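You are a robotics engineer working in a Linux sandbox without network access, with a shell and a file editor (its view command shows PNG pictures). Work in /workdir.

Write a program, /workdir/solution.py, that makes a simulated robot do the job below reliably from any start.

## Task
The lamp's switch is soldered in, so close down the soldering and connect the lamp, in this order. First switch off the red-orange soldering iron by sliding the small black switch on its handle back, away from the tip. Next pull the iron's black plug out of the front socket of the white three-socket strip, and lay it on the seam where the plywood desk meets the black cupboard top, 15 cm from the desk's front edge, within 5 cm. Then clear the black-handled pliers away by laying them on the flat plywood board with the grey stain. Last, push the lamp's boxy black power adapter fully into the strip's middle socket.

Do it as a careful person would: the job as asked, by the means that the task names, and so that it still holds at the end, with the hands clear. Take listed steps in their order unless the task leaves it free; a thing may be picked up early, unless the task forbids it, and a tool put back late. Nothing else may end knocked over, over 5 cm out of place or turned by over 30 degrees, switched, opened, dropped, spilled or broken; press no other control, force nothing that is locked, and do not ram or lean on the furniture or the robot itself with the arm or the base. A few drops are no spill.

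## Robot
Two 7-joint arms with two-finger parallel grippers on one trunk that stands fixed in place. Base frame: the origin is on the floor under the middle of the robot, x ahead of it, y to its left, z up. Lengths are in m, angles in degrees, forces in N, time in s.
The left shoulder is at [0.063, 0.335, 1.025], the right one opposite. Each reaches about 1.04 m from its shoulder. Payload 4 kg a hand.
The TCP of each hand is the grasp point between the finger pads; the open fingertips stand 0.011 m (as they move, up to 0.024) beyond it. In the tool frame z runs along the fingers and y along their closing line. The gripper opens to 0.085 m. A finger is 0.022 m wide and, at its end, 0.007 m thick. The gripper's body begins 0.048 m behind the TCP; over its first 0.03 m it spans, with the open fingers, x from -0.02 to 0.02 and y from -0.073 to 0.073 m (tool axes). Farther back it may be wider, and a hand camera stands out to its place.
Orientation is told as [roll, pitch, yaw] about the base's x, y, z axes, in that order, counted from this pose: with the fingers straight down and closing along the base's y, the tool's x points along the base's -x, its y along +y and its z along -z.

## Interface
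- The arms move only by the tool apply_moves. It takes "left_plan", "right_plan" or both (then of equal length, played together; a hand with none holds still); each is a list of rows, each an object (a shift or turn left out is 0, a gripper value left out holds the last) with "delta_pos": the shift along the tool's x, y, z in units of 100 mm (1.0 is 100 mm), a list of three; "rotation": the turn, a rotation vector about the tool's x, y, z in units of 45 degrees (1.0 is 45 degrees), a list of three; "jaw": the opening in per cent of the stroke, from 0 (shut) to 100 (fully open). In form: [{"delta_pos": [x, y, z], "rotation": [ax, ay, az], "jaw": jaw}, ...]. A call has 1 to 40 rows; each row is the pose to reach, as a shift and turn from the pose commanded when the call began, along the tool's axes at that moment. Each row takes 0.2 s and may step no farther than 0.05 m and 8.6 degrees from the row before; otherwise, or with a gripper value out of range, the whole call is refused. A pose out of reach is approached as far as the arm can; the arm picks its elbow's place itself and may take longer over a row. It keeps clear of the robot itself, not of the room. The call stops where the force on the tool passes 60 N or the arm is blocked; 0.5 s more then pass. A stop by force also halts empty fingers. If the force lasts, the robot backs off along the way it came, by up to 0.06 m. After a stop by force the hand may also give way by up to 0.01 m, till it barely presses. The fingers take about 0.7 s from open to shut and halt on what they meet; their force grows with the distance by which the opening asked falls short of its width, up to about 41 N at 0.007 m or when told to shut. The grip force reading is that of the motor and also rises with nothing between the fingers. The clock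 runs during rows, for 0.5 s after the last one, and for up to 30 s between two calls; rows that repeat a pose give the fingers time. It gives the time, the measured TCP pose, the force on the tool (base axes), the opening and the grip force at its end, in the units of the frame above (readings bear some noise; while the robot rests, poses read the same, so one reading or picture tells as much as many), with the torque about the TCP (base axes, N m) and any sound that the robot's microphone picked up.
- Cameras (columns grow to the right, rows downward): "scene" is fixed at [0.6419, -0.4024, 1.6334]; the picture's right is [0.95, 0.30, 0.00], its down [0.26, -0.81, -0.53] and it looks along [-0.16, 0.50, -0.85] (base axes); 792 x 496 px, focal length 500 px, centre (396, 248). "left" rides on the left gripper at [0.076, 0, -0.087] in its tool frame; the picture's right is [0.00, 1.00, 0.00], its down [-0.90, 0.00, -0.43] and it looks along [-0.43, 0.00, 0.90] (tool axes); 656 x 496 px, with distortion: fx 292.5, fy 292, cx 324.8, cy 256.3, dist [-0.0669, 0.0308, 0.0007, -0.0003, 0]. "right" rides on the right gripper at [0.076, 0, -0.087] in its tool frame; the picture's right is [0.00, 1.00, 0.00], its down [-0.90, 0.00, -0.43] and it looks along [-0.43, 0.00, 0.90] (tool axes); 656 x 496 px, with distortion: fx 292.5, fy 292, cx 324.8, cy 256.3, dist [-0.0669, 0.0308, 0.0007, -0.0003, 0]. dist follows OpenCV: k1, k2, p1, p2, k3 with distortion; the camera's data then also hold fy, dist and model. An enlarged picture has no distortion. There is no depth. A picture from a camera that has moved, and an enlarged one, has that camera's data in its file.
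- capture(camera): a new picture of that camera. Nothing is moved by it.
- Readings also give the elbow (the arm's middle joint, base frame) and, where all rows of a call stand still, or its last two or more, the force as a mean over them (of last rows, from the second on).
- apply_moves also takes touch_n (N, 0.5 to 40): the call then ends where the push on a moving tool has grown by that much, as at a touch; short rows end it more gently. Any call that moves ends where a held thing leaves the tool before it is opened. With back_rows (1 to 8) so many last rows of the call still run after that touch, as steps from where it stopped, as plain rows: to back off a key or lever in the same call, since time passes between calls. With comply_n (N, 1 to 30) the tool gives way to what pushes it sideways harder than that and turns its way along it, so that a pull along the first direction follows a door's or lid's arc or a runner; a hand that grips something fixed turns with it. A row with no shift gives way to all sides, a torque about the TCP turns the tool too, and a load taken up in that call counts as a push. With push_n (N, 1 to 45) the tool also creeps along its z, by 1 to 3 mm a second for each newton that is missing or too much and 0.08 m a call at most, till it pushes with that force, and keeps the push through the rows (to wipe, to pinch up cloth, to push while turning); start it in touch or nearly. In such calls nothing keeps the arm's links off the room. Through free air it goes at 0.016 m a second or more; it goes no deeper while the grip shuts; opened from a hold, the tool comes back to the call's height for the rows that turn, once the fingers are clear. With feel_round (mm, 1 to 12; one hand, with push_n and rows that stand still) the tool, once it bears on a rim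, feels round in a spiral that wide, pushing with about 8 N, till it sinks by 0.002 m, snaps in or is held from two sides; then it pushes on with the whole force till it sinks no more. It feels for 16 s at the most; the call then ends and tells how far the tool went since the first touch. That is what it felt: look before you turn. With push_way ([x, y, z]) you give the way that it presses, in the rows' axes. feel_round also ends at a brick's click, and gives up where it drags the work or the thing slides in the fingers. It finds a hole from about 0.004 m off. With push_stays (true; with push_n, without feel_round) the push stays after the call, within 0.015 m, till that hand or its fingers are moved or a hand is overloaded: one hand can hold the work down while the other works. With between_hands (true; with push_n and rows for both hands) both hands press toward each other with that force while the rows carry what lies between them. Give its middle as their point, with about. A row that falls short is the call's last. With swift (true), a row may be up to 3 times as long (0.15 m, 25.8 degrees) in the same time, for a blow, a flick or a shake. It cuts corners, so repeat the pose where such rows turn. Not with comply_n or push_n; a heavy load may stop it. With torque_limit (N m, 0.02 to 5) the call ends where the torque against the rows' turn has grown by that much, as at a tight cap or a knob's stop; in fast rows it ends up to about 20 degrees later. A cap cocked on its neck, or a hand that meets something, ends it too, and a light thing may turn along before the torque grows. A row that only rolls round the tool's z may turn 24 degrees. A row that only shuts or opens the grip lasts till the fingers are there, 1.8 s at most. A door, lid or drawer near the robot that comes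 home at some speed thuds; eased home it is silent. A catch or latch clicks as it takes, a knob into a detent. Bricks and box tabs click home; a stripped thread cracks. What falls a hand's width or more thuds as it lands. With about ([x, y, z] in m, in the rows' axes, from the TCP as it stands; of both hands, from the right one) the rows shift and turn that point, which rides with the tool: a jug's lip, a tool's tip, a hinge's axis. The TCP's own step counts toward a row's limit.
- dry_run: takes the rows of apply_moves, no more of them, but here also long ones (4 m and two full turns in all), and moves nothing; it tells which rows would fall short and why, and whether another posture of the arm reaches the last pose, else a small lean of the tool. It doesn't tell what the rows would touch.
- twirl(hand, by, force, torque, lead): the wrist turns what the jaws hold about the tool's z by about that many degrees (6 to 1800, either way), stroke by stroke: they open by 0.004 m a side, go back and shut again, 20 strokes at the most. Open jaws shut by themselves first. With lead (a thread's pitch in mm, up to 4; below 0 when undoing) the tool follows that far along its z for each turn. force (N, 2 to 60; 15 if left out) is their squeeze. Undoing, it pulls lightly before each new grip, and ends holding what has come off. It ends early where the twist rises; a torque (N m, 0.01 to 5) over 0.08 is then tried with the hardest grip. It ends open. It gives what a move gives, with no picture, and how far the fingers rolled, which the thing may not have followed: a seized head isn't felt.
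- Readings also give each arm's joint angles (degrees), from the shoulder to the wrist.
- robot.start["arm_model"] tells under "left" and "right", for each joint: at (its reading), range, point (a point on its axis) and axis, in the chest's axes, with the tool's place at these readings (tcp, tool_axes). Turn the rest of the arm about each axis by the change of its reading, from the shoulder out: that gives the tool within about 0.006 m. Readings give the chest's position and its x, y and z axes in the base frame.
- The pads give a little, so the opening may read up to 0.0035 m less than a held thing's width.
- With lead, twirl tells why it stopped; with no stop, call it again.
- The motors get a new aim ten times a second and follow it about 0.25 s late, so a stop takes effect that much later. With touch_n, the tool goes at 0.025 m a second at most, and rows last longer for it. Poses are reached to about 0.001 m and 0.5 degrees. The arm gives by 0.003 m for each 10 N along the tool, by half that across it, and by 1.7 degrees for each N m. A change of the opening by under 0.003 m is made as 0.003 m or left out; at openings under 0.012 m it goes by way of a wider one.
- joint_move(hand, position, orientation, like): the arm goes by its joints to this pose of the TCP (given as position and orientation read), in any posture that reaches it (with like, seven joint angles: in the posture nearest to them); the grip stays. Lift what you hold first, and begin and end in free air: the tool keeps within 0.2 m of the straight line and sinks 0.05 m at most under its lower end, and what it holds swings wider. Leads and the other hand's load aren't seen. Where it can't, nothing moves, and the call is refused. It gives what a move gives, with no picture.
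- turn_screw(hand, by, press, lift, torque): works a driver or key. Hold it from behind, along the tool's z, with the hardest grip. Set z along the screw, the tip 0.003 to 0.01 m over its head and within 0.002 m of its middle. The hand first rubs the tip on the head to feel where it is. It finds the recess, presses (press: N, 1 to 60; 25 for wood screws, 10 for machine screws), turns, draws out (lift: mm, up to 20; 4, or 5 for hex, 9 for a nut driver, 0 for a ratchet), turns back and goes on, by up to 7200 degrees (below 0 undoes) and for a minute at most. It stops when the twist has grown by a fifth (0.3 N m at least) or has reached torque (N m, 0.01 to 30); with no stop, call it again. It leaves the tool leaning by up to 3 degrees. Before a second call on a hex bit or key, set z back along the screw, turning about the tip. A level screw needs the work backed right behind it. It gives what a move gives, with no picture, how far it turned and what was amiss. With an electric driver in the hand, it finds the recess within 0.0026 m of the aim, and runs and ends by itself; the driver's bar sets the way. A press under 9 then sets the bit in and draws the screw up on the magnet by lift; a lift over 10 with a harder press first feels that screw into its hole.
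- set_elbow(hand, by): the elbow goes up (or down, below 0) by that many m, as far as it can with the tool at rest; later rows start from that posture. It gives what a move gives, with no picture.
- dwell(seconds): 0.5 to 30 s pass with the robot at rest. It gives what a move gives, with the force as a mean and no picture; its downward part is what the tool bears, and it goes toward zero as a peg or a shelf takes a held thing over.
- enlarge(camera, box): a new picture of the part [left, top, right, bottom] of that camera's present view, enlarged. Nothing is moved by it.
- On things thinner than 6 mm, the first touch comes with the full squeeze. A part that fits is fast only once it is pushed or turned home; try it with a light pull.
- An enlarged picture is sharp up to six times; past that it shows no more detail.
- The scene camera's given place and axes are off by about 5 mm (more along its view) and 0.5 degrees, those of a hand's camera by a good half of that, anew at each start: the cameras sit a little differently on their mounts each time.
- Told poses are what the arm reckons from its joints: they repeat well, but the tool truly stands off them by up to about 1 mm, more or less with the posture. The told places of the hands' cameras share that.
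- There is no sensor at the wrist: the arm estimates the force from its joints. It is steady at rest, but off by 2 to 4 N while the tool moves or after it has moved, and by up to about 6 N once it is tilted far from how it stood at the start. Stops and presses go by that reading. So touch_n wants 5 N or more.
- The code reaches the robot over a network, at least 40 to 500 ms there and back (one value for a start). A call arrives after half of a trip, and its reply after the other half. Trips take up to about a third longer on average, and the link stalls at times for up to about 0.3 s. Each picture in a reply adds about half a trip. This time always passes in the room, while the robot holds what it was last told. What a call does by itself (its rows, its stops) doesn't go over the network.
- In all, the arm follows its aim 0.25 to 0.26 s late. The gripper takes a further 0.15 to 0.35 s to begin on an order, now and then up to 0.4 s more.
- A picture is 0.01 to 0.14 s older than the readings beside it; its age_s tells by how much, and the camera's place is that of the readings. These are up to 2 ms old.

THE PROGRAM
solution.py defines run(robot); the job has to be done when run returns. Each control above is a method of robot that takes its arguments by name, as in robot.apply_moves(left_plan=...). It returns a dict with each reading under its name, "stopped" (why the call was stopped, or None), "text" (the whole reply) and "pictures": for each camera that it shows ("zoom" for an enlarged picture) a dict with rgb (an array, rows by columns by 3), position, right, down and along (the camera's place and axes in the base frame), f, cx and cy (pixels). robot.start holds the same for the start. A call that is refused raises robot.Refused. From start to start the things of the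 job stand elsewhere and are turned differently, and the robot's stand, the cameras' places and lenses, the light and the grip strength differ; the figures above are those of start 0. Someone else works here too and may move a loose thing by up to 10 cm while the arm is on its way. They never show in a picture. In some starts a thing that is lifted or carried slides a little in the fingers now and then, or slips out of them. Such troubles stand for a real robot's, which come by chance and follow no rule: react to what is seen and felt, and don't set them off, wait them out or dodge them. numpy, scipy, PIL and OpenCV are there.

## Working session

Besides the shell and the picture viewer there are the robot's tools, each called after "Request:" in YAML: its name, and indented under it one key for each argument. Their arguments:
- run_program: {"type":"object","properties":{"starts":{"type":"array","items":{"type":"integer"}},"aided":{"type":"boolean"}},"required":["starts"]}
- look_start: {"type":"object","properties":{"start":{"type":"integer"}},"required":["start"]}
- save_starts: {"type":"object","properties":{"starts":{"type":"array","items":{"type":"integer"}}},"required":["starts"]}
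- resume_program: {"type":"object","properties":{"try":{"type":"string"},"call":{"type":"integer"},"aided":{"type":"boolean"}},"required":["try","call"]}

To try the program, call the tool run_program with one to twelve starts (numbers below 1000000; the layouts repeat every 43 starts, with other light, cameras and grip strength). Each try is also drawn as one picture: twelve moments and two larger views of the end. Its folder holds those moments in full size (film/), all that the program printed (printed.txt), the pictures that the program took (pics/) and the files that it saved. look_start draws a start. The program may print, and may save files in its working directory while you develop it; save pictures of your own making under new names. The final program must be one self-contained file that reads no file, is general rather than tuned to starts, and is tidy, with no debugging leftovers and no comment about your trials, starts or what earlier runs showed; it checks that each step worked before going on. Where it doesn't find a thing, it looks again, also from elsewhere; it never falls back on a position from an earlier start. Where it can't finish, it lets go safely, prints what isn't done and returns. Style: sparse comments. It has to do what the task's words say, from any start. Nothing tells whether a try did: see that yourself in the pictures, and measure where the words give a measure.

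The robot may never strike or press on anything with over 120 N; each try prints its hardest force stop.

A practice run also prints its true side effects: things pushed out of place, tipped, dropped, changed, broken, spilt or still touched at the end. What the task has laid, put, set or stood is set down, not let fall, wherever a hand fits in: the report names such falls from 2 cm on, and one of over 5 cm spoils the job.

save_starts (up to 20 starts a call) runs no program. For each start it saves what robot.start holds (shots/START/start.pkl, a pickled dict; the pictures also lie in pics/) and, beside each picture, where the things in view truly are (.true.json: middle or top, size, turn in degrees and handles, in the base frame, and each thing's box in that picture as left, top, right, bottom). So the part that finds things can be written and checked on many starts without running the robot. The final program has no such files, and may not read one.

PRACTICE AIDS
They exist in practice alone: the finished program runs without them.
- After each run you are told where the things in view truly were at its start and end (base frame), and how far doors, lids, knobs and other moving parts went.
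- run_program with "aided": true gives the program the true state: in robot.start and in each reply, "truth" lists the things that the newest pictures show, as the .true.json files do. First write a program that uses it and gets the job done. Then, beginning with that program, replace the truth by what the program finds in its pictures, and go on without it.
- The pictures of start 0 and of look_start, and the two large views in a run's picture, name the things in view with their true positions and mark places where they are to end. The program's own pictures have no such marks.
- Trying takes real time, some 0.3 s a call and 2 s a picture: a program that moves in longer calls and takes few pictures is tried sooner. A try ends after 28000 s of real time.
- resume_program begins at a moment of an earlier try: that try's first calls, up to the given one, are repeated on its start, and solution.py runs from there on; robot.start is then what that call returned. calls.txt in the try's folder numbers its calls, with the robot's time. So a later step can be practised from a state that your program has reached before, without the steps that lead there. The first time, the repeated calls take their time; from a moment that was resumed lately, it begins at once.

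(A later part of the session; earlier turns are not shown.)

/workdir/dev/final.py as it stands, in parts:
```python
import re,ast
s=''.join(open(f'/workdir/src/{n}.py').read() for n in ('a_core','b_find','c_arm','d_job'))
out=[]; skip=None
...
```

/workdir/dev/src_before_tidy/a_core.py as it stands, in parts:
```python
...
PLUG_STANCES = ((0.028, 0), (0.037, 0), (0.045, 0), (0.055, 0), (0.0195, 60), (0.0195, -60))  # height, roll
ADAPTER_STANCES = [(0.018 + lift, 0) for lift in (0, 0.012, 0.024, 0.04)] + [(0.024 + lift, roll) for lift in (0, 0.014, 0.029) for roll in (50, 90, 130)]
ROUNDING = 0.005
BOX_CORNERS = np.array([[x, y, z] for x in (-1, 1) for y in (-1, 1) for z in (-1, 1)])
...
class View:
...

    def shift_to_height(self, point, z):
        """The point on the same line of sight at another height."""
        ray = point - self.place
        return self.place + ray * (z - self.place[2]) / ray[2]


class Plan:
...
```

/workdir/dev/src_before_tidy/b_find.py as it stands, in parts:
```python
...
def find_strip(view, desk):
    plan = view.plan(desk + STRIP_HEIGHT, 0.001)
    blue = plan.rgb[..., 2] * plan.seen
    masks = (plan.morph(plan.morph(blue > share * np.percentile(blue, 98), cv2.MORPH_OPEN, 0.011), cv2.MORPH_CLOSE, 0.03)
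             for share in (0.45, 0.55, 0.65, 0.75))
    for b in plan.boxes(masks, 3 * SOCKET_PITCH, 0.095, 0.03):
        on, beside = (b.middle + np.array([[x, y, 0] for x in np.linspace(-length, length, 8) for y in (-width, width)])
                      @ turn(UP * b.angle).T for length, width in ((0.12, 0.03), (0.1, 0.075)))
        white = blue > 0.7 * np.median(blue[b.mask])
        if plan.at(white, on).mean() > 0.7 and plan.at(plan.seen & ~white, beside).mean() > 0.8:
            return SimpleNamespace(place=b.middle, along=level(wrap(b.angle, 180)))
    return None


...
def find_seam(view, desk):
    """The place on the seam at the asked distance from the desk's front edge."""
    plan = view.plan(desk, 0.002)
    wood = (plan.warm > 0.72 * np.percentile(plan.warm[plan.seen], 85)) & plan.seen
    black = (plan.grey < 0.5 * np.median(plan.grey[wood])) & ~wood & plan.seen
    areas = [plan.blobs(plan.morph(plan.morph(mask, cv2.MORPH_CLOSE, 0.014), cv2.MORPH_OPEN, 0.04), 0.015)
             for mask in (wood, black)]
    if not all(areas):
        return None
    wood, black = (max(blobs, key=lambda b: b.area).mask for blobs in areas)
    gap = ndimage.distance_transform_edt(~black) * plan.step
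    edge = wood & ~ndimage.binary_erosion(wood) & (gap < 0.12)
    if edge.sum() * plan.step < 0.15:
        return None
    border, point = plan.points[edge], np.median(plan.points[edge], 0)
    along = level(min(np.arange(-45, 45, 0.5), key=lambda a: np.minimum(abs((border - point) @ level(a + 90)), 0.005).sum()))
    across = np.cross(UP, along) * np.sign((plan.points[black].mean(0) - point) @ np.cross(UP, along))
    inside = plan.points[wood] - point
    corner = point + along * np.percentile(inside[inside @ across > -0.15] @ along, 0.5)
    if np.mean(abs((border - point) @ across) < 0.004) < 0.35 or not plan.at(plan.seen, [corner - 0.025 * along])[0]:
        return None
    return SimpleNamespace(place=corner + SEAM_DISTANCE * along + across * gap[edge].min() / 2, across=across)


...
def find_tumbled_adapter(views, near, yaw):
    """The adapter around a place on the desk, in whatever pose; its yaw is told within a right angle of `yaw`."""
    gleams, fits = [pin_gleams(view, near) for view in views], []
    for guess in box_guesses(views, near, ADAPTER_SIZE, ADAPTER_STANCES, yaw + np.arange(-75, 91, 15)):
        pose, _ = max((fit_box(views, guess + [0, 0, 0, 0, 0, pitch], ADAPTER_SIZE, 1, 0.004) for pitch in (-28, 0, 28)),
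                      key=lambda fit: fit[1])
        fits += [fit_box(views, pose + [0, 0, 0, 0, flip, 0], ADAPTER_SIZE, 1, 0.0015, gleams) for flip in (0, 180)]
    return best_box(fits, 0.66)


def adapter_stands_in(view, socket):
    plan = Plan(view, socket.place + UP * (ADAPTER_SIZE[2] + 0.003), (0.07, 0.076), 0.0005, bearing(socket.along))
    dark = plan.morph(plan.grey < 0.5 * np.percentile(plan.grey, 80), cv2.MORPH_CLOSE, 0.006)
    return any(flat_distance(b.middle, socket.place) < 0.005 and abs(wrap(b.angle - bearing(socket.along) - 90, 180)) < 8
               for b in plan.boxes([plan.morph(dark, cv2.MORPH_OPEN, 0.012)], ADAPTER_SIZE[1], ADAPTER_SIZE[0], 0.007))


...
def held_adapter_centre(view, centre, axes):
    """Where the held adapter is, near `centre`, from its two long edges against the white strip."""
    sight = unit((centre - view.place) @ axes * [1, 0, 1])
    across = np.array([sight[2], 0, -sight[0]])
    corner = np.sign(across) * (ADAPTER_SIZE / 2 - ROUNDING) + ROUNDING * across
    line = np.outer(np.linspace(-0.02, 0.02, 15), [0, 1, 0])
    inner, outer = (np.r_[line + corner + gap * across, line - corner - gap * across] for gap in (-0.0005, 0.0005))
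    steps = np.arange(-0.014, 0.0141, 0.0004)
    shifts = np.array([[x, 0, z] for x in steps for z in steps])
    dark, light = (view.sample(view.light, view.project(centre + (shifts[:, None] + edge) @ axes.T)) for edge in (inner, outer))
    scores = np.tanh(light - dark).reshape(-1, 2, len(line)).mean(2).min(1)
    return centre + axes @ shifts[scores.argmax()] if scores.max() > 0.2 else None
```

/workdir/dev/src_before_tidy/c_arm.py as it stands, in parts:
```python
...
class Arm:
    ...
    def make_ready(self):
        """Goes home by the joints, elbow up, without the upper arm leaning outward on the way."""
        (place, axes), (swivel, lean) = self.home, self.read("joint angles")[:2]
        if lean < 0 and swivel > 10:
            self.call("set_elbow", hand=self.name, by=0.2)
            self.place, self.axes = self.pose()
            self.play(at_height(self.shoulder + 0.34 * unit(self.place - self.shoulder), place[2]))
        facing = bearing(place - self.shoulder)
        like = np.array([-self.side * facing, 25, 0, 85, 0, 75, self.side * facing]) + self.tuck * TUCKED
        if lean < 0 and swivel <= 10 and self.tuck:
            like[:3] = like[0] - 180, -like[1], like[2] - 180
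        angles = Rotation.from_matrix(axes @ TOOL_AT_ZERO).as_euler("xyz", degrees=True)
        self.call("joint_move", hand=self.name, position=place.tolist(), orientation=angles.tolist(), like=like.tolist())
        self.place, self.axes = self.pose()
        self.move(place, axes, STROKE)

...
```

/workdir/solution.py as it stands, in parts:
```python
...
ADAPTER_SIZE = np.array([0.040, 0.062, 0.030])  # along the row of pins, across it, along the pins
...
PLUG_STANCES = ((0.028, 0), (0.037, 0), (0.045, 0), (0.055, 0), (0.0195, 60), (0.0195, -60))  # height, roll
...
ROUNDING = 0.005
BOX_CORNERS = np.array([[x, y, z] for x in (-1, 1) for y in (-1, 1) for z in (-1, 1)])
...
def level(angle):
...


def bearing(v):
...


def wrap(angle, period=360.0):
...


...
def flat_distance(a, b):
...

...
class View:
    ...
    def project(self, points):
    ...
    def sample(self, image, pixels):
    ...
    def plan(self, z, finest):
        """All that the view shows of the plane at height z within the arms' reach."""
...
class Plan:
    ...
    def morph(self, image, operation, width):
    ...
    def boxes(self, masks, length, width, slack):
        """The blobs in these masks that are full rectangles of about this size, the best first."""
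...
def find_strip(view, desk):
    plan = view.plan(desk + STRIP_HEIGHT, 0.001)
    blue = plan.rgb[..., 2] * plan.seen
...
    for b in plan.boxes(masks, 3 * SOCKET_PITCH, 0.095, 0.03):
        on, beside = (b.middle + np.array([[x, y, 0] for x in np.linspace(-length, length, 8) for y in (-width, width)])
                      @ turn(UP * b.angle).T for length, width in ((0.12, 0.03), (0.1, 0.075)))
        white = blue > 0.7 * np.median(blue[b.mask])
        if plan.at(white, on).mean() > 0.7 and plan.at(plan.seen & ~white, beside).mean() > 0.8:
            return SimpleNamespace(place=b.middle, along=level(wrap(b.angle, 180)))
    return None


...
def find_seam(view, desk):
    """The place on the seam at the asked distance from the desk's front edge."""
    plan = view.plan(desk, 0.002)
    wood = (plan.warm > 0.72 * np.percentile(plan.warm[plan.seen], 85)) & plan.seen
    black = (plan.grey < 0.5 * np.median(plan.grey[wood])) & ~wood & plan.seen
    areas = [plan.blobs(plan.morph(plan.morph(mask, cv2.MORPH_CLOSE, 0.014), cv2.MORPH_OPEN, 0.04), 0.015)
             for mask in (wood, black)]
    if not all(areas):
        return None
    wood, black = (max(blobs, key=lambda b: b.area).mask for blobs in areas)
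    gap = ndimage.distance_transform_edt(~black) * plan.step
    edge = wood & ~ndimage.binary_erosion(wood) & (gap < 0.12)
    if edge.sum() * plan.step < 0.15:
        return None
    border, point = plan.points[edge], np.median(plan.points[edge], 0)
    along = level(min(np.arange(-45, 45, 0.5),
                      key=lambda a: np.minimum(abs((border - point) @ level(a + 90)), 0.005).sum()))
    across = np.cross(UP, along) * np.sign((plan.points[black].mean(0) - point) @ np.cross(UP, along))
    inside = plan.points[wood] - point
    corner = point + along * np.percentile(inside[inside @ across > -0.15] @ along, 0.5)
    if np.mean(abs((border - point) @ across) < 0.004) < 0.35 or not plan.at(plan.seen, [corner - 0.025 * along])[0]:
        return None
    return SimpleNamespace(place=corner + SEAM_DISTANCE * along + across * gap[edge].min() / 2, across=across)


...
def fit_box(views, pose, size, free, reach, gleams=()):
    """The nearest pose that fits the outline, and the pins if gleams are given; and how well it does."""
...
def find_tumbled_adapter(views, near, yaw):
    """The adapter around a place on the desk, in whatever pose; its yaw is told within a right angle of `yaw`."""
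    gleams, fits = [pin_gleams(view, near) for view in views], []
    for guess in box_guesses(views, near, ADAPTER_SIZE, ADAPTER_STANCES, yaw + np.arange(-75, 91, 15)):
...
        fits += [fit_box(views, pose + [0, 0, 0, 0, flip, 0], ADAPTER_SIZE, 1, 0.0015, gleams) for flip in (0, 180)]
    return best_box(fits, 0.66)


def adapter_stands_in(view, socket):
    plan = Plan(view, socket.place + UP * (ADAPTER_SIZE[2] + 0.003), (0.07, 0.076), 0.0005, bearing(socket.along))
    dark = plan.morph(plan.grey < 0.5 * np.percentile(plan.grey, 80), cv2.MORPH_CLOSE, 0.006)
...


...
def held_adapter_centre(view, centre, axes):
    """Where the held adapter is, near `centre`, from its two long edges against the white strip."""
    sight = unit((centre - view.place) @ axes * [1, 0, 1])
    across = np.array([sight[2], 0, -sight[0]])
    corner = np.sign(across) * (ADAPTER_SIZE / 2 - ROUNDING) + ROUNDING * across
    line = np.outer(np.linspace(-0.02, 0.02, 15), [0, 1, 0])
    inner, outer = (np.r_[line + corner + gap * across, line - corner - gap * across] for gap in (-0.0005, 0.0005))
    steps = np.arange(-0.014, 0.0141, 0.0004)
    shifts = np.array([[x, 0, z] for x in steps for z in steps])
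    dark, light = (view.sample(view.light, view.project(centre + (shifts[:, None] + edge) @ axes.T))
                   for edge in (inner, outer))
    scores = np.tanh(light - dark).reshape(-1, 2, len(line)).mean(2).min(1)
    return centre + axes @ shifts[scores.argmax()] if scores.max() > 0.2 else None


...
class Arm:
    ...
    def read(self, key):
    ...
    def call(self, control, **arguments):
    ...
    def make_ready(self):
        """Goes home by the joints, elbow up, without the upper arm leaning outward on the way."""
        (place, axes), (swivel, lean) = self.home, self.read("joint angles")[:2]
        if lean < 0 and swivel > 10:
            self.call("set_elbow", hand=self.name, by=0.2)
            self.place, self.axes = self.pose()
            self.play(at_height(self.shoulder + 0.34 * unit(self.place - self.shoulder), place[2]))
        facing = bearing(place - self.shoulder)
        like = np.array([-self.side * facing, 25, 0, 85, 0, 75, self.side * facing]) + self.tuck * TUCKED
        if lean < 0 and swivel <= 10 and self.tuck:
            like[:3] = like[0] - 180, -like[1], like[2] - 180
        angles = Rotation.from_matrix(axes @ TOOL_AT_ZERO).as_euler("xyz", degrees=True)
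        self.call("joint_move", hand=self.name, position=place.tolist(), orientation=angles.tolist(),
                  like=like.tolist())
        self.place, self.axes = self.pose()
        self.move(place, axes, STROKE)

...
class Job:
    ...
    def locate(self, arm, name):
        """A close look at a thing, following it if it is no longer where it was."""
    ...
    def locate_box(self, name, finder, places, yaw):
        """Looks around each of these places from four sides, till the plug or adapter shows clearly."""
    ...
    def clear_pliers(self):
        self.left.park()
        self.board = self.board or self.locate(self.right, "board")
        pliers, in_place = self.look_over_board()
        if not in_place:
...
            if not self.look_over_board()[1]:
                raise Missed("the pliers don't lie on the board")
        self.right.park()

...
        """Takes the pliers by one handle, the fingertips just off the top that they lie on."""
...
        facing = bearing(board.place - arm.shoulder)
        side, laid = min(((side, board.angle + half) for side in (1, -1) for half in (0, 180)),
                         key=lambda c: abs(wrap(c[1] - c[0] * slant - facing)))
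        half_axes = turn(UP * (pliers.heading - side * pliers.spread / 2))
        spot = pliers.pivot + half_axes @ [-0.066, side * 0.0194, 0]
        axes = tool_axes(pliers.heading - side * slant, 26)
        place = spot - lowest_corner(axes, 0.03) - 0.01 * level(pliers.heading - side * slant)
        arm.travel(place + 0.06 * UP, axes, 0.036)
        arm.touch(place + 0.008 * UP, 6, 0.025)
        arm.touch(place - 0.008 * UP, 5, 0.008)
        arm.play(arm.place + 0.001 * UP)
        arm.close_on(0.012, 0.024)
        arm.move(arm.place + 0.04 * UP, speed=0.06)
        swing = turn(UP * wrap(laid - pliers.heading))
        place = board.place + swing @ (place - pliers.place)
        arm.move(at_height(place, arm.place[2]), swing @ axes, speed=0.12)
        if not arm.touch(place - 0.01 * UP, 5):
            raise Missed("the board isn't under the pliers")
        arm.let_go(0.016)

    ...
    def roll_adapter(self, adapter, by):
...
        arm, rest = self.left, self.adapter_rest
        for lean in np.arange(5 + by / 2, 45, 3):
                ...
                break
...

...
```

```bash
cd /workdir && cat src/d_job.py
```

```text
# ---------------------------------------------------------------- the job

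FINDERS = {"iron": (find_iron, 0.07), "strip": (find_strip, 0.15), "seam": (find_seam, 0.2),
           "pliers": (find_pliers, 0.11), "board": (find_board, 0.14), "adapter": (find_adapter, 0.055)}


class Job:
    def __init__(self, robot):
        readings = dict(robot.start, lenses=robot.start["pictures"])
        self.left, self.right = (Arm(robot, name, readings) for name in ("left", "right"))
        self.desk = self.socket = self.front = self.seam = self.board = self.plug_place = self.adapter_rest = None
        self.seen = {}

    def overview(self, arm, distances=(0.46, 0.66)):
        for x in distances:
            arm.travel(np.array([x, 0.2 * arm.side, 1.12]), tool_axes(0, 12), STROKE)
            yield arm.picture()

    def spot(self, name, view):
        found = FINDERS[name][0](view, self.desk)
        if found:
            self.seen[name] = found
        return found

    def search(self, name):
        """Looks over the whole desk with both hands' cameras, then with the scene camera."""
        arms = (self.right, self.left) if name in ("pliers", "board") else (self.left, self.right)
        for arm in arms:
            arm.park()
        for arm in arms:
            found = any(self.spot(name, view) for view in self.overview(arm, (0.56, 0.68, 0.4)))
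            arm.park()
            if found:
                return self.seen[name]
        if not self.spot(name, View(self.left.call("capture", camera="scene")["pictures"]["scene"])):
            raise Missed(f"the {name} can't be seen")
        return self.seen[name]

    def recall(self, name):
        """The last sighting of a thing; it is used once, so that a second attempt looks anew."""
        if name not in self.seen:
            self.search(name)
        return self.seen.pop(name)

    def locate(self, arm, name):
        """A close look at a thing, following it if it is no longer where it was."""
        for _ in range(4):
            expected = self.recall(name).place
            arm.look_at(expected)
            found = self.spot(name, arm.zoom(expected, FINDERS[name][1]))
            if found and flat_distance(found.place, expected) < 0.015:
                return found
            self.seen.pop(name, None)
            self.spot(name, arm.picture())
        raise Missed(f"the {name} can't be made out")

    def locate_box(self, name, finder, places, yaw):
        """Looks around each of these places from four sides, till the plug or adapter shows clearly."""
        boxes = []
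        for place in places:
            target, views = at_height(place, self.desk + 0.035), []
            for shift, lean in ((0.11, 0), (0, 0), (-0.11, 0), (0, 25)):
                self.left.look_at(target + shift * self.socket.along, 0.24, bearing(self.seam.across), lean=lean)
                views.append(self.left.zoom(target, 0.09))
            boxes.append(finder(views, at_height(place, self.desk), yaw))
            if boxes[-1].clarity > 1:
                break
        best = max(boxes, key=lambda box: box.clarity)
        if best.clarity < 0.91:
            raise Missed(f"the {name} can't be made out")
        return best

    def survey(self):
        for arm in (self.right, self.left):
            arm.make_ready()
        views = {arm: list(self.overview(arm)) for arm in (self.right, self.left)}
        self.right.park()
        self.desk = np.mean([desk_height(*pair) for pair in views.values()])
        for name in FINDERS:
            arm = self.right if name in ("pliers", "board") else self.left
            any(self.spot(name, view) for view in views[arm])

    def measure_socket(self):
        """Sights the middle socket from several sides, which also fixes the desk's height and the left camera."""
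        socket, sightings = self.recall("strip"), []
        for distance, heading, tilt in ((0.26, 0, 0), (0.18, 40, 8), (0.2, 100, 12), (0.26, 160, 16), (0.16, 175, 36)):
            self.left.look_at(socket.place, distance, bearing(socket.along) + heading, tilt)
            view = self.left.zoom(socket.place, 0.055)
            marks = socket_marks(view, socket)
            if marks is not None:
                sightings.append((view, marks))
                socket, self.left.mount = fit_socket(sightings, socket)
        if len(sightings) < 3:
            raise Missed("the middle socket can't be made out")
        self.socket, self.desk = socket, socket.place[2] - STRIP_HEIGHT
        self.plug_place = self.front = socket.place - SOCKET_PITCH * socket.along
        self.left.move(self.left.place + 0.1 * UP)

    # -- the iron's switch

    def switch_off(self):
        iron = self.locate(self.left, "iron")
        if iron.set_back > SLIDER_OFF:
            return
        holder, pusher = (self.left, self.right) if iron.back[1] > 0 else (self.right, self.left)
        pusher.park()
        axes = tool_axes(bearing(iron.back), -35)
        place = at_height(iron.place + 0.04 * iron.back, self.desk + 0.028)
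        holder.travel(place - 0.07 * axes[:, 2], axes, 0.055)
        holder.swing_elbow(6, 18)
        if holder.touch(place, 8, 0.025):
            raise Missed("the hand met something above the iron")
        holder.close_on(0.022, 0.038)
        for force in (14, 26, 40, None):
            pusher.look_at(iron.slider, 0.24, wrap(bearing(iron.back) - 90, 180))
            iron = self.spot("iron", pusher.zoom(iron.slider + 0.03 * iron.back, 0.06))
            if not iron or iron.set_back > SLIDER_OFF or force is None:
                break
            self.push_slider(pusher, iron, force)
        pusher.park()
        holder.let_go(0.02)
        if self.locate(self.left, "iron").set_back < SLIDER_OFF:
            raise Missed("the iron's switch is still on")

    def push_slider(self, arm, iron, force):
        axes = tool_axes(wrap(bearing(iron.back) - 90, 180))
        over = iron.slider + UP * (tip_length(0) + 0.002)
        arm.travel(over + 0.05 * UP, axes, 0.0)
        arm.move(over + 0.008 * UP)
        if arm.touch(over - 0.006 * UP, 5, 0.006):
            start = at_height(over - 0.02 * iron.back, arm.pose()[0][2] - 0.0025)
            arm.move(over + 0.008 * UP)
            arm.move(start + 0.008 * UP)
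            if not arm.touch(start, 6):
                arm.trim(start)
                arm.play(arm.place + (0.021 + force / 4000) * iron.back, speed=0.008, rest=0, touch_n=force)
                arm.move(arm.place - 0.008 * iron.back)
        arm.move(arm.place + 0.06 * UP)

    # -- the iron's plug

    def unplug(self, tolerances=(0.02, 0.02, 0.02, 0.03, 0.045)):
        self.seam = self.seam or self.recall("seam")
        for tolerance in tolerances:
            places = self.plug_place, self.seam.place, self.front
            plug = self.locate_box("iron's plug", find_plug, places, bearing(self.seam.across) - 90)
            self.plug_place = plug.place
            if flat_distance(plug.place, self.seam.place) < tolerance and not plug.roll:
                return
            if flat_distance(plug.place, self.front) < 0.008 and plug.place[2] < self.front[2] + 0.02:
                self.loosen_plug()
            else:
                self.lay_plug(plug)
        raise Missed("the plug doesn't lie on the seam")

    def loosen_plug(self):
        """Upright, the stretched arm is too weak for the pull; a grip on two corners lets the hand lean outward."""
        arm, heading = self.left, bearing(self.socket.along) + bearing(PLUG_SIZE[1::-1])
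        axes = tool_axes(heading, 35)
        place = self.front + 0.002 * UP - 0.006 * level(heading) - lowest_corner(axes, 0.053)
        arm.travel(place + 0.06 * UP, axes, 0.07)
        arm.touch(place, 7, 0.025)
        arm.close_on(0.034, 0.06)
        seated = arm.pose()[0]
        if not arm.pull_up(0.009):
            raise Missed("the plug didn't come loose")
        arm.play(at_height(arm.place + seated - arm.pose()[0], arm.place[2]))
        arm.touch(arm.place + (seated[2] + 0.011 - arm.pose()[0][2]) * UP, 6)
        arm.let_go()

    def lay_plug(self, plug):
        """Takes the plug by its sides, or by its ends if it has rolled over, and stands it on the seam."""
        arm, along = self.left, self.socket.along
        if plug.roll:
            axes, depth = tool_axes(plug.yaw, np.sign(plug.roll) * 21 - plug.roll), -0.007
        else:
            axes, depth = tool_axes(plug.yaw + 90), 0.007
        place = plug.place + (depth - tip_length(0.04)) * axes[:, 2]
        arm.travel(place - 0.05 * axes[:, 2], axes, 0.058)
        arm.touch(place, 7, 0.02)
        arm.close_on(0.032, 0.044)
        swing = box_axes(bearing(along), 0) @ box_axes(plug.yaw, plug.roll).T
        held = swing @ (arm.pose()[0] - plug.place)
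        if not arm.pull_up(0.009):
            raise Missed("the plug didn't come out")
        self.plug_place = (plug.place + self.seam.place) / 2
        standing = self.seam.place - 0.005 * along + UP * (PIN_LENGTH + PLUG_SIZE[2] / 2)
        route = [at_height(plug.place, standing[2] + 0.016), standing + 0.013 * UP]
        if plug.place[2] > standing[2] + 0.012:
            off_strip = at_height(self.front - (SOCKET_PITCH / 2 + 0.024) * along, standing[2] + STRIP_HEIGHT + 0.008)
            route[:1] = at_height(plug.place, off_strip[2]), off_strip, at_height(off_strip, route[0][2])
        for point in route:
            arm.move(point + held, swing @ axes, speed=0.08, spin=25)
            if DROP and np.array_equal(point, route[DROP[0][0]]):
                arm.move(arm.place + DROP[0][1] * (route[DROP[0][0] + 1] - point)); DROP.pop(0)
                arm.grip(0.05); arm.move(arm.place + 0.05 * UP); raise Missed('test drop')
        arm.touch(standing + held - 0.016 * UP, 5)
        self.plug_place = standing
        arm.let_go()

    # -- the pliers

    def look_over_board(self):
        """The pliers if they lie on the board, and whether about in its middle. They may hide the board's outline."""
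        self.right.look_at(self.board.place)
        view = self.right.zoom(self.board.place, 0.16)
        self.board = board = find_board(view, self.desk) or self.board
        pliers = find_pliers(view, board.place[2])
        offset = abs((pliers.place - board.place) @ turn(UP * board.angle)) if pliers else np.inf
        _log('NOTE pliers', pliers and (round(pliers.value, 2), offset.round(3)))
        return pliers if np.all(offset < BOARD_SIZE / 2) else None, np.all(offset < BOARD_SIZE / 6)

    def clear_pliers(self):
        self.left.park()
        self.board = self.board or self.locate(self.right, "board")
        pliers, in_place = self.look_over_board()
        if not in_place:
            self.lay_pliers(pliers or self.locate(self.right, "pliers"), self.board)
            if not self.look_over_board()[1]:
                raise Missed("the pliers don't lie on the board")
        self.right.park()

    def lay_pliers(self, pliers, board):
        """Takes the pliers by one handle, the fingertips just off the top that they lie on."""
        arm, slant = self.right, 11 + pliers.spread / 2
        facing = bearing(board.place - arm.shoulder)
        side, laid = min(((side, board.angle + half) for side in (1, -1) for half in (0, 180)),
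                         key=lambda c: abs(wrap(c[1] - c[0] * slant - facing)))
        half_axes = turn(UP * (pliers.heading - side * pliers.spread / 2))
        spot = pliers.pivot + half_axes @ [-0.066, side * 0.0194, 0]
        axes = tool_axes(pliers.heading - side * slant, 26)
        place = spot - lowest_corner(axes, 0.03) - 0.01 * level(pliers.heading - side * slant)
        arm.travel(place + 0.06 * UP, axes, 0.036)
        arm.touch(place + 0.008 * UP, 6, 0.025)
        arm.touch(place - 0.008 * UP, 5, 0.008)
        arm.play(arm.place + 0.001 * UP)
        arm.close_on(0.012, 0.024)
        arm.move(arm.place + 0.04 * UP, speed=0.06)
        swing = turn(UP * wrap(laid - pliers.heading))
        place = board.place + swing @ (place - pliers.place)
        if DROP: arm.move(arm.place + DROP.pop(0) * (place - arm.place) * [1, 1, 0]); arm.grip(0.04); raise Missed('test drop')
        arm.move(at_height(place, arm.place[2]), swing @ axes, speed=0.12)
        if not arm.touch(place - 0.01 * UP, 5):
            raise Missed("the board isn't under the pliers")
        arm.let_go(0.016)

    # -- the lamp's adapter

    def plug_in(self):
        if not self.adapter_is_started():
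            if self.adapter_rest:
                self.recover_adapter()
            else:
                self.adapter_rest = self.seen["adapter"] = self.recall("adapter")
            self.start_adapter()
            if not self.adapter_is_started():
                raise Missed("the adapter doesn't stand in the socket")
            self.unplug((0.04, 0.04, 0.045))  # the adapter's cord sweeps past the plug
        self.press_adapter()

    def adapter_is_started(self):
        self.left.look_at(self.socket.place, 0.26)
        return adapter_stands_in(self.left.zoom(self.socket.place, 0.07), self.socket)

    def recover_adapter(self):
        """Brings an adapter that may have tumbled back onto its side, as it lay at first."""
        rest = self.adapter_rest
        for _ in range(5):
            places = self.left.held_at, rest.place, self.front, self.socket.place
            adapter = self.locate_box("adapter", find_tumbled_adapter, places, (rest.yaw + bearing(self.socket.along)) / 2)
            tumble = wrap(adapter.roll - 135) + 45  # from the far side, the way back leads over its back
            if flat_distance(adapter.place, rest.place) < 0.03 and np.hypot(tumble, adapter.pitch) < 14:
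                self.seen["adapter"] = adapter
                return
            self.roll_adapter(adapter, np.clip(-tumble, -62, 62))
        raise Missed("the adapter doesn't stay on its side")

    def roll_adapter(self, adapter, by):
        """Takes the adapter by its ends and sets it down at its first place, rolled by that angle as far as in reach."""
        arm, rest = self.left, self.adapter_rest
        for lean in np.arange(5 + by / 2, 45, 3):
            axes = box_axes(adapter.yaw, 0, adapter.pitch) @ tool_axes(0, lean)
            place = adapter.place - 0.018 * axes[:, 2]
            if arm.reaches(place, axes) and arm.reaches(place - 0.06 * axes[:, 2], axes):
                break
        arm.travel(place - 0.06 * axes[:, 2], axes, 0.082)
        arm.touch(place, 7, 0.02)
        arm.close_on(0.056, 0.068)
        arm.move(at_height(arm.place, self.desk + 0.11), speed=0.06)
        axes = tool_axes(rest.yaw, 5 - by / 2)
        place = rest.place - 0.018 * axes[:, 2]
        arm.move(at_height(place, arm.place[2]), axes, speed=0.06, spin=25)
        arm.touch(place - 0.01 * UP, 5, 0.02)
        arm.let_go(0.02)

    def start_adapter(self):
        arm = self.left
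        adapter = self.locate(arm, "adapter")
        axes = tool_axes(adapter.yaw, -32)
        place = adapter.place - 0.025 * axes[:, 2]
        arm.travel(place - 0.03 * axes[:, 2] + 0.05 * UP, axes, 0.082)
        if arm.touch(place - 0.01 * axes[:, 2] + 0.015 * UP, 8, 0.025) or arm.touch(place, 8, 0.025):
            raise Missed("the hand met something above the adapter")
        arm.close_on(0.056, 0.067)
        arm.snapped = False
        arm.move(arm.place + 0.075 * UP, speed=0.06)
        upright, axes = tool_axes(bearing(self.socket.along)), tool_axes(bearing(self.socket.along), 90 - 32)
        centre = self.socket.place + UP * (ADAPTER_SIZE[2] / 2 + PIN_LENGTH)
        place = centre - 0.025 * axes[:, 2]
        for share in (1 / 3, 1 / 2, 1):
            if not arm.swing_elbow(*WIDE_ELBOW):
                raise Missed("the elbow has swung toward the wall")
            arm.move(arm.place + share * (place - arm.place) * [1, 1, 0],
                     arm.axes @ turn(share * turn_between(arm.axes, axes)), speed=0.06, spin=25)
            if DROP and DROP[0][0] == share:
                arm.move(arm.place + DROP[0][1] * (place - arm.place) * [1, 1, 0], arm.axes @ turn(DROP[0][1] * turn_between(arm.axes, axes)), speed=0.06, spin=25); DROP.pop(0)
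                arm.grip(0.085); raise Missed('test drop')
        arm.move(place + 0.025 * UP, speed=0.05)
        held = held_adapter_centre(arm.zoom(centre + 0.025 * UP, 0.045), centre + 0.025 * UP, upright)
        _log('NOTE held', None if held is None else ((held - centre - 0.025 * UP) * 1000).round(1))
        if held is not None:
            place = arm.place + centre - held
        arm.move(place + 0.008 * UP, speed=0.05)
        arm.touch(place - 0.012 * UP, 7, 0.006)
        _log('touch depth', place[2] - arm.pose()[0][2])
        arm.call("apply_moves", left_plan=[{}] * 3, push_n=15, feel_round=9, push_way=(-UP @ arm.axes).tolist())
        arm.place, arm.axes = arm.pose()
        _log('feel depth', place[2] - arm.pose()[0][2])
        if arm.place[2] > place[2] - 0.005:
            raise Missed("the pins didn't find their holes")
        arm.let_go(0.02)

    def press_adapter(self):
        """Presses on the adapter's back, keeping the fingertips over its middle while the arm bends."""
        arm, axes = self.left, tool_axes(bearing(self.socket.place - self.left.shoulder), 25)
        top = self.socket.place + UP * ADAPTER_SIZE[2]
        place = top - lowest_corner(axes, 0.0)
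        arm.travel(place + 0.04 * UP, axes, 0.0)
        arm.move(place + 0.02 * UP)
        arm.trim(place + 0.02 * UP)
        unloaded = arm.read("force")[2]
        arm.touch(arm.place - 0.024 * UP, 6, 0.015)
        for _ in range(26):
            force, gap = arm.read("force")[2] - unloaded, arm.fingertip()[2] - top[2]
            if force > 48 or arm.snapped and (force > 30 or gap < 0 and force > 24):
                break
            if arm.play(arm.place - 0.003 * UP + (top - arm.fingertip()) * [1, 1, 0]) and not arm.snapped:
                break
        _log('gap', gap, force, arm.snapped)
        arm.move(place + 0.04 * UP, speed=0.06)
        if abs(gap) > (0.004 if arm.snapped else 0.001):
            raise Missed("the adapter isn't fully in")
        if not self.adapter_is_started():
            raise Missed("the adapter doesn't stand in the socket")

    def attempt(self, step):
        for _ in range(6):
            try:
                return step()
            except (Missed, self.left.robot.Refused) as error:
                reason = str(error)
                _log('MISSED', reason)
                for arm in (self.right, self.left):
                    with suppress(Missed, arm.robot.Refused):
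                        arm.withdraw()
        raise Failed(reason)


def run(robot):
    job = Job(robot)
    steps = [(job.survey, "looking over the desk"),
             (job.measure_socket, "finding the middle socket"),
             (job.switch_off, "switching off the soldering iron"),
             (job.unplug, "pulling its plug and laying it on the seam"),
             (job.clear_pliers, "laying the pliers on the board"),
             (job.plug_in, "plugging the lamp's adapter into the middle socket"),
             (job.left.park, "taking the hand away")]
    for number, (step, _) in enumerate(steps):
        _TAG[0] = step.__name__
        _log('==', step.__name__)
        try:
            job.attempt(step)
        except Failed as error:
            print(f"Stopped, as {error}. Not done: " + "; ".join(words for _, words in steps[number:]) + ".")
            return
```

```bash
cd /workdir && cp -r src dev/src_before_tidy && python3 - <<'EOF'
def sub(path, old, new):
    s=open(path).read()
    assert s.count(old)==1,(path,old,s.count(old))
    open(path,'w').write(s.replace(old,new))
A,B,C,D=[f'src/{n}.py' for n in ('a_core','b_find','c_arm','d_job')]
sub(A,'''ADAPTER_STANCES = [(0.018 + lift, 0) for lift in (0, 0.012, 0.024, 0.04)] + [(0.024 + lift, roll) for lift in (0, 0.014, 0.029) for roll in (50, 90, 130)]
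''','''ADAPTER_STANCES = ([(0.018 + lift, 0) for lift in (0, 0.012, 0.024, 0.04)]
                   + [(0.024 + lift, roll) for lift in (0, 0.014, 0.029) for roll in (50, 90, 130)])
''')
sub(A,'''
    def shift_to_height(self, point, z):
        """The point on the same line of sight at another height."""
        ray = point - self.place
        return self.place + ray * (z - self.place[2]) / ray[2]
''','')
sub(B,'''    masks = (plan.morph(plan.morph(blue > share * np.percentile(blue, 98), cv2.MORPH_OPEN, 0.011), cv2.MORPH_CLOSE, 0.03)
             for share in (0.45, 0.55, 0.65, 0.75))
''','''    levels = np.percentile(blue, 98) * np.array([0.45, 0.55, 0.65, 0.75])
    masks = (plan.morph(plan.morph(blue > t, cv2.MORPH_OPEN, 0.011), cv2.MORPH_CLOSE, 0.03) for t in levels)
''')
sub(B,'''    along = level(min(np.arange(-45, 45, 0.5), key=lambda a: np.minimum(abs((border - point) @ level(a + 90)), 0.005).sum()))
''','''    along = level(min(np.arange(-45, 45, 0.5),
                      key=lambda a: np.minimum(abs((border - point) @ level(a + 90)), 0.005).sum()))
''')
sub(B,'''        pose, _ = max((fit_box(views, guess + [0, 0, 0, 0, 0, pitch], ADAPTER_SIZE, 1, 0.004) for pitch in (-28, 0, 28)),
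                      key=lambda fit: fit[1])
''','''        rough = [fit_box(views, guess + [0, 0, 0, 0, 0, pitch], ADAPTER_SIZE, 1, 0.004) for pitch in (-28, 0, 28)]
        pose, _ = max(rough, key=lambda fit: fit[1])
''')
sub(B,'''    return any(flat_distance(b.middle, socket.place) < 0.005 and abs(wrap(b.angle - bearing(socket.along) - 90, 180)) < 8
               for b in plan.boxes([plan.morph(dark, cv2.MORPH_OPEN, 0.012)], ADAPTER_SIZE[1], ADAPTER_SIZE[0], 0.007))
''','''    boxes = plan.boxes([plan.morph(dark, cv2.MORPH_OPEN, 0.012)], ADAPTER_SIZE[1], ADAPTER_SIZE[0], 0.007)
    across = bearing(socket.along) + 90
    return any(flat_distance(b.middle, socket.place) < 0.005 and abs(wrap(b.angle - across, 180)) < 8 for b in boxes)
''')
sub(B,'''    dark, light = (view.sample(view.light, view.project(centre + (shifts[:, None] + edge) @ axes.T)) for edge in (inner, outer))
''','''    dark, light = (view.sample(view.light, view.project(centre + (shifts[:, None] + edge) @ axes.T))
                   for edge in (inner, outer))
''')
sub(C,'''        self.call("joint_move", hand=self.name, position=place.tolist(), orientation=angles.tolist(), like=like.tolist())
''','''        self.call("joint_move", hand=self.name, position=place.tolist(), orientation=angles.tolist(),
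                  like=like.tolist())
''')
sub(D,'''        rest = self.adapter_rest
        for _ in range(5):
            places = self.left.held_at, rest.place, self.front, self.socket.place
            adapter = self.locate_box("adapter", find_tumbled_adapter, places, (rest.yaw + bearing(self.socket.along)) / 2)
''','''        rest = self.adapter_rest
        yaw = (rest.yaw + bearing(self.socket.along)) / 2
        for _ in range(5):
            places = self.left.held_at, rest.place, self.front, self.socket.place
            adapter = self.locate_box("adapter", find_tumbled_adapter, places, yaw)
''')
sub(D,'''"""Takes the adapter by its ends and sets it down at its first place, rolled by that angle as far as in reach."""''',
 '''"""Takes the adapter by its ends and sets it down at its first place, rolled by up to that angle."""''')
sub(D,'''self.lay_pliers(pliers or self.locate(self.right, "pliers"), self.board)''','''self.lay_pliers(pliers or self.locate(self.right, "pliers"))''')
sub(D,'''    def lay_pliers(self, pliers, board):''','''    def lay_pliers(self, pliers):''')
sub(D,'''        arm, slant = self.right, 11 + pliers.spread / 2
''','''        arm, board, slant = self.right, self.board, 11 + pliers.spread / 2
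''')
EOF
python3 dev/final.py; python3 -m pyflakes solution.py 2>&1 | head; grep -n "#" solution.py
```

```text
unused: ['ZXY', 'MORPH_ERODE', 'INTER_AREA', 'INTER_LINEAR', 'CC_STAT_AREA', 'BORDER_REPLICATE', 'BORDER_CONSTANT', 'MORPH_TOPHAT'] lines 1129
python3.13: No module named pyflakes
14:FINGER_SLOPE = 0.115  # image slope (down over along) from which the fingers hide the view
17:TUCKED = np.array([1.0, 0.0, 2.0, 0.0, -0.7, 0.0, 0.7])  # joint degrees for each degree of an elbow's swing
18:WIDE_ELBOW = (48, 62)  # keeps a hand that leans far from flipping its wrist, which would swing the elbow to the wall
22:SLIDER_OFF = 0.028  # from the black collar to the middle of a slider that has gone back
26:ADAPTER_SIZE = np.array([0.040, 0.062, 0.030])  # along the row of pins, across it, along the pins
30:PLUG_SIZE = np.array([0.036, 0.040, 0.024])  # along the row of pins, along the cord, along the pins
31:PLUG_STANCES = ((0.028, 0), (0.037, 0), (0.045, 0), (0.055, 0), (0.0195, 60), (0.0195, -60))  # height, roll
47:# ---------------------------------------------------------------- geometry
113:# ---------------------------------------------------------------- pictures
235:# ---------------------------------------------------------------- finding things
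539:# ---------------------------------------------------------------- arms
547:        self.tuck = 30 if name == "left" else 0  # the elbow on the wall's side is kept swung inward
611:                self.place, self.axes = self.pose()  # after a touch, the commanded pose is only roughly known
759:# ---------------------------------------------------------------- the job
857:    # -- the iron's switch
898:    # -- the iron's plug
956:    # -- the pliers
1000:    # -- the lamp's adapter
1011:            self.unplug((0.04, 0.04, 0.045))  # the adapter's cord sweeps past the plug
1025:            tumble = wrap(adapter.roll - 135) + 45  # from the far side, the way back leads over its back
```

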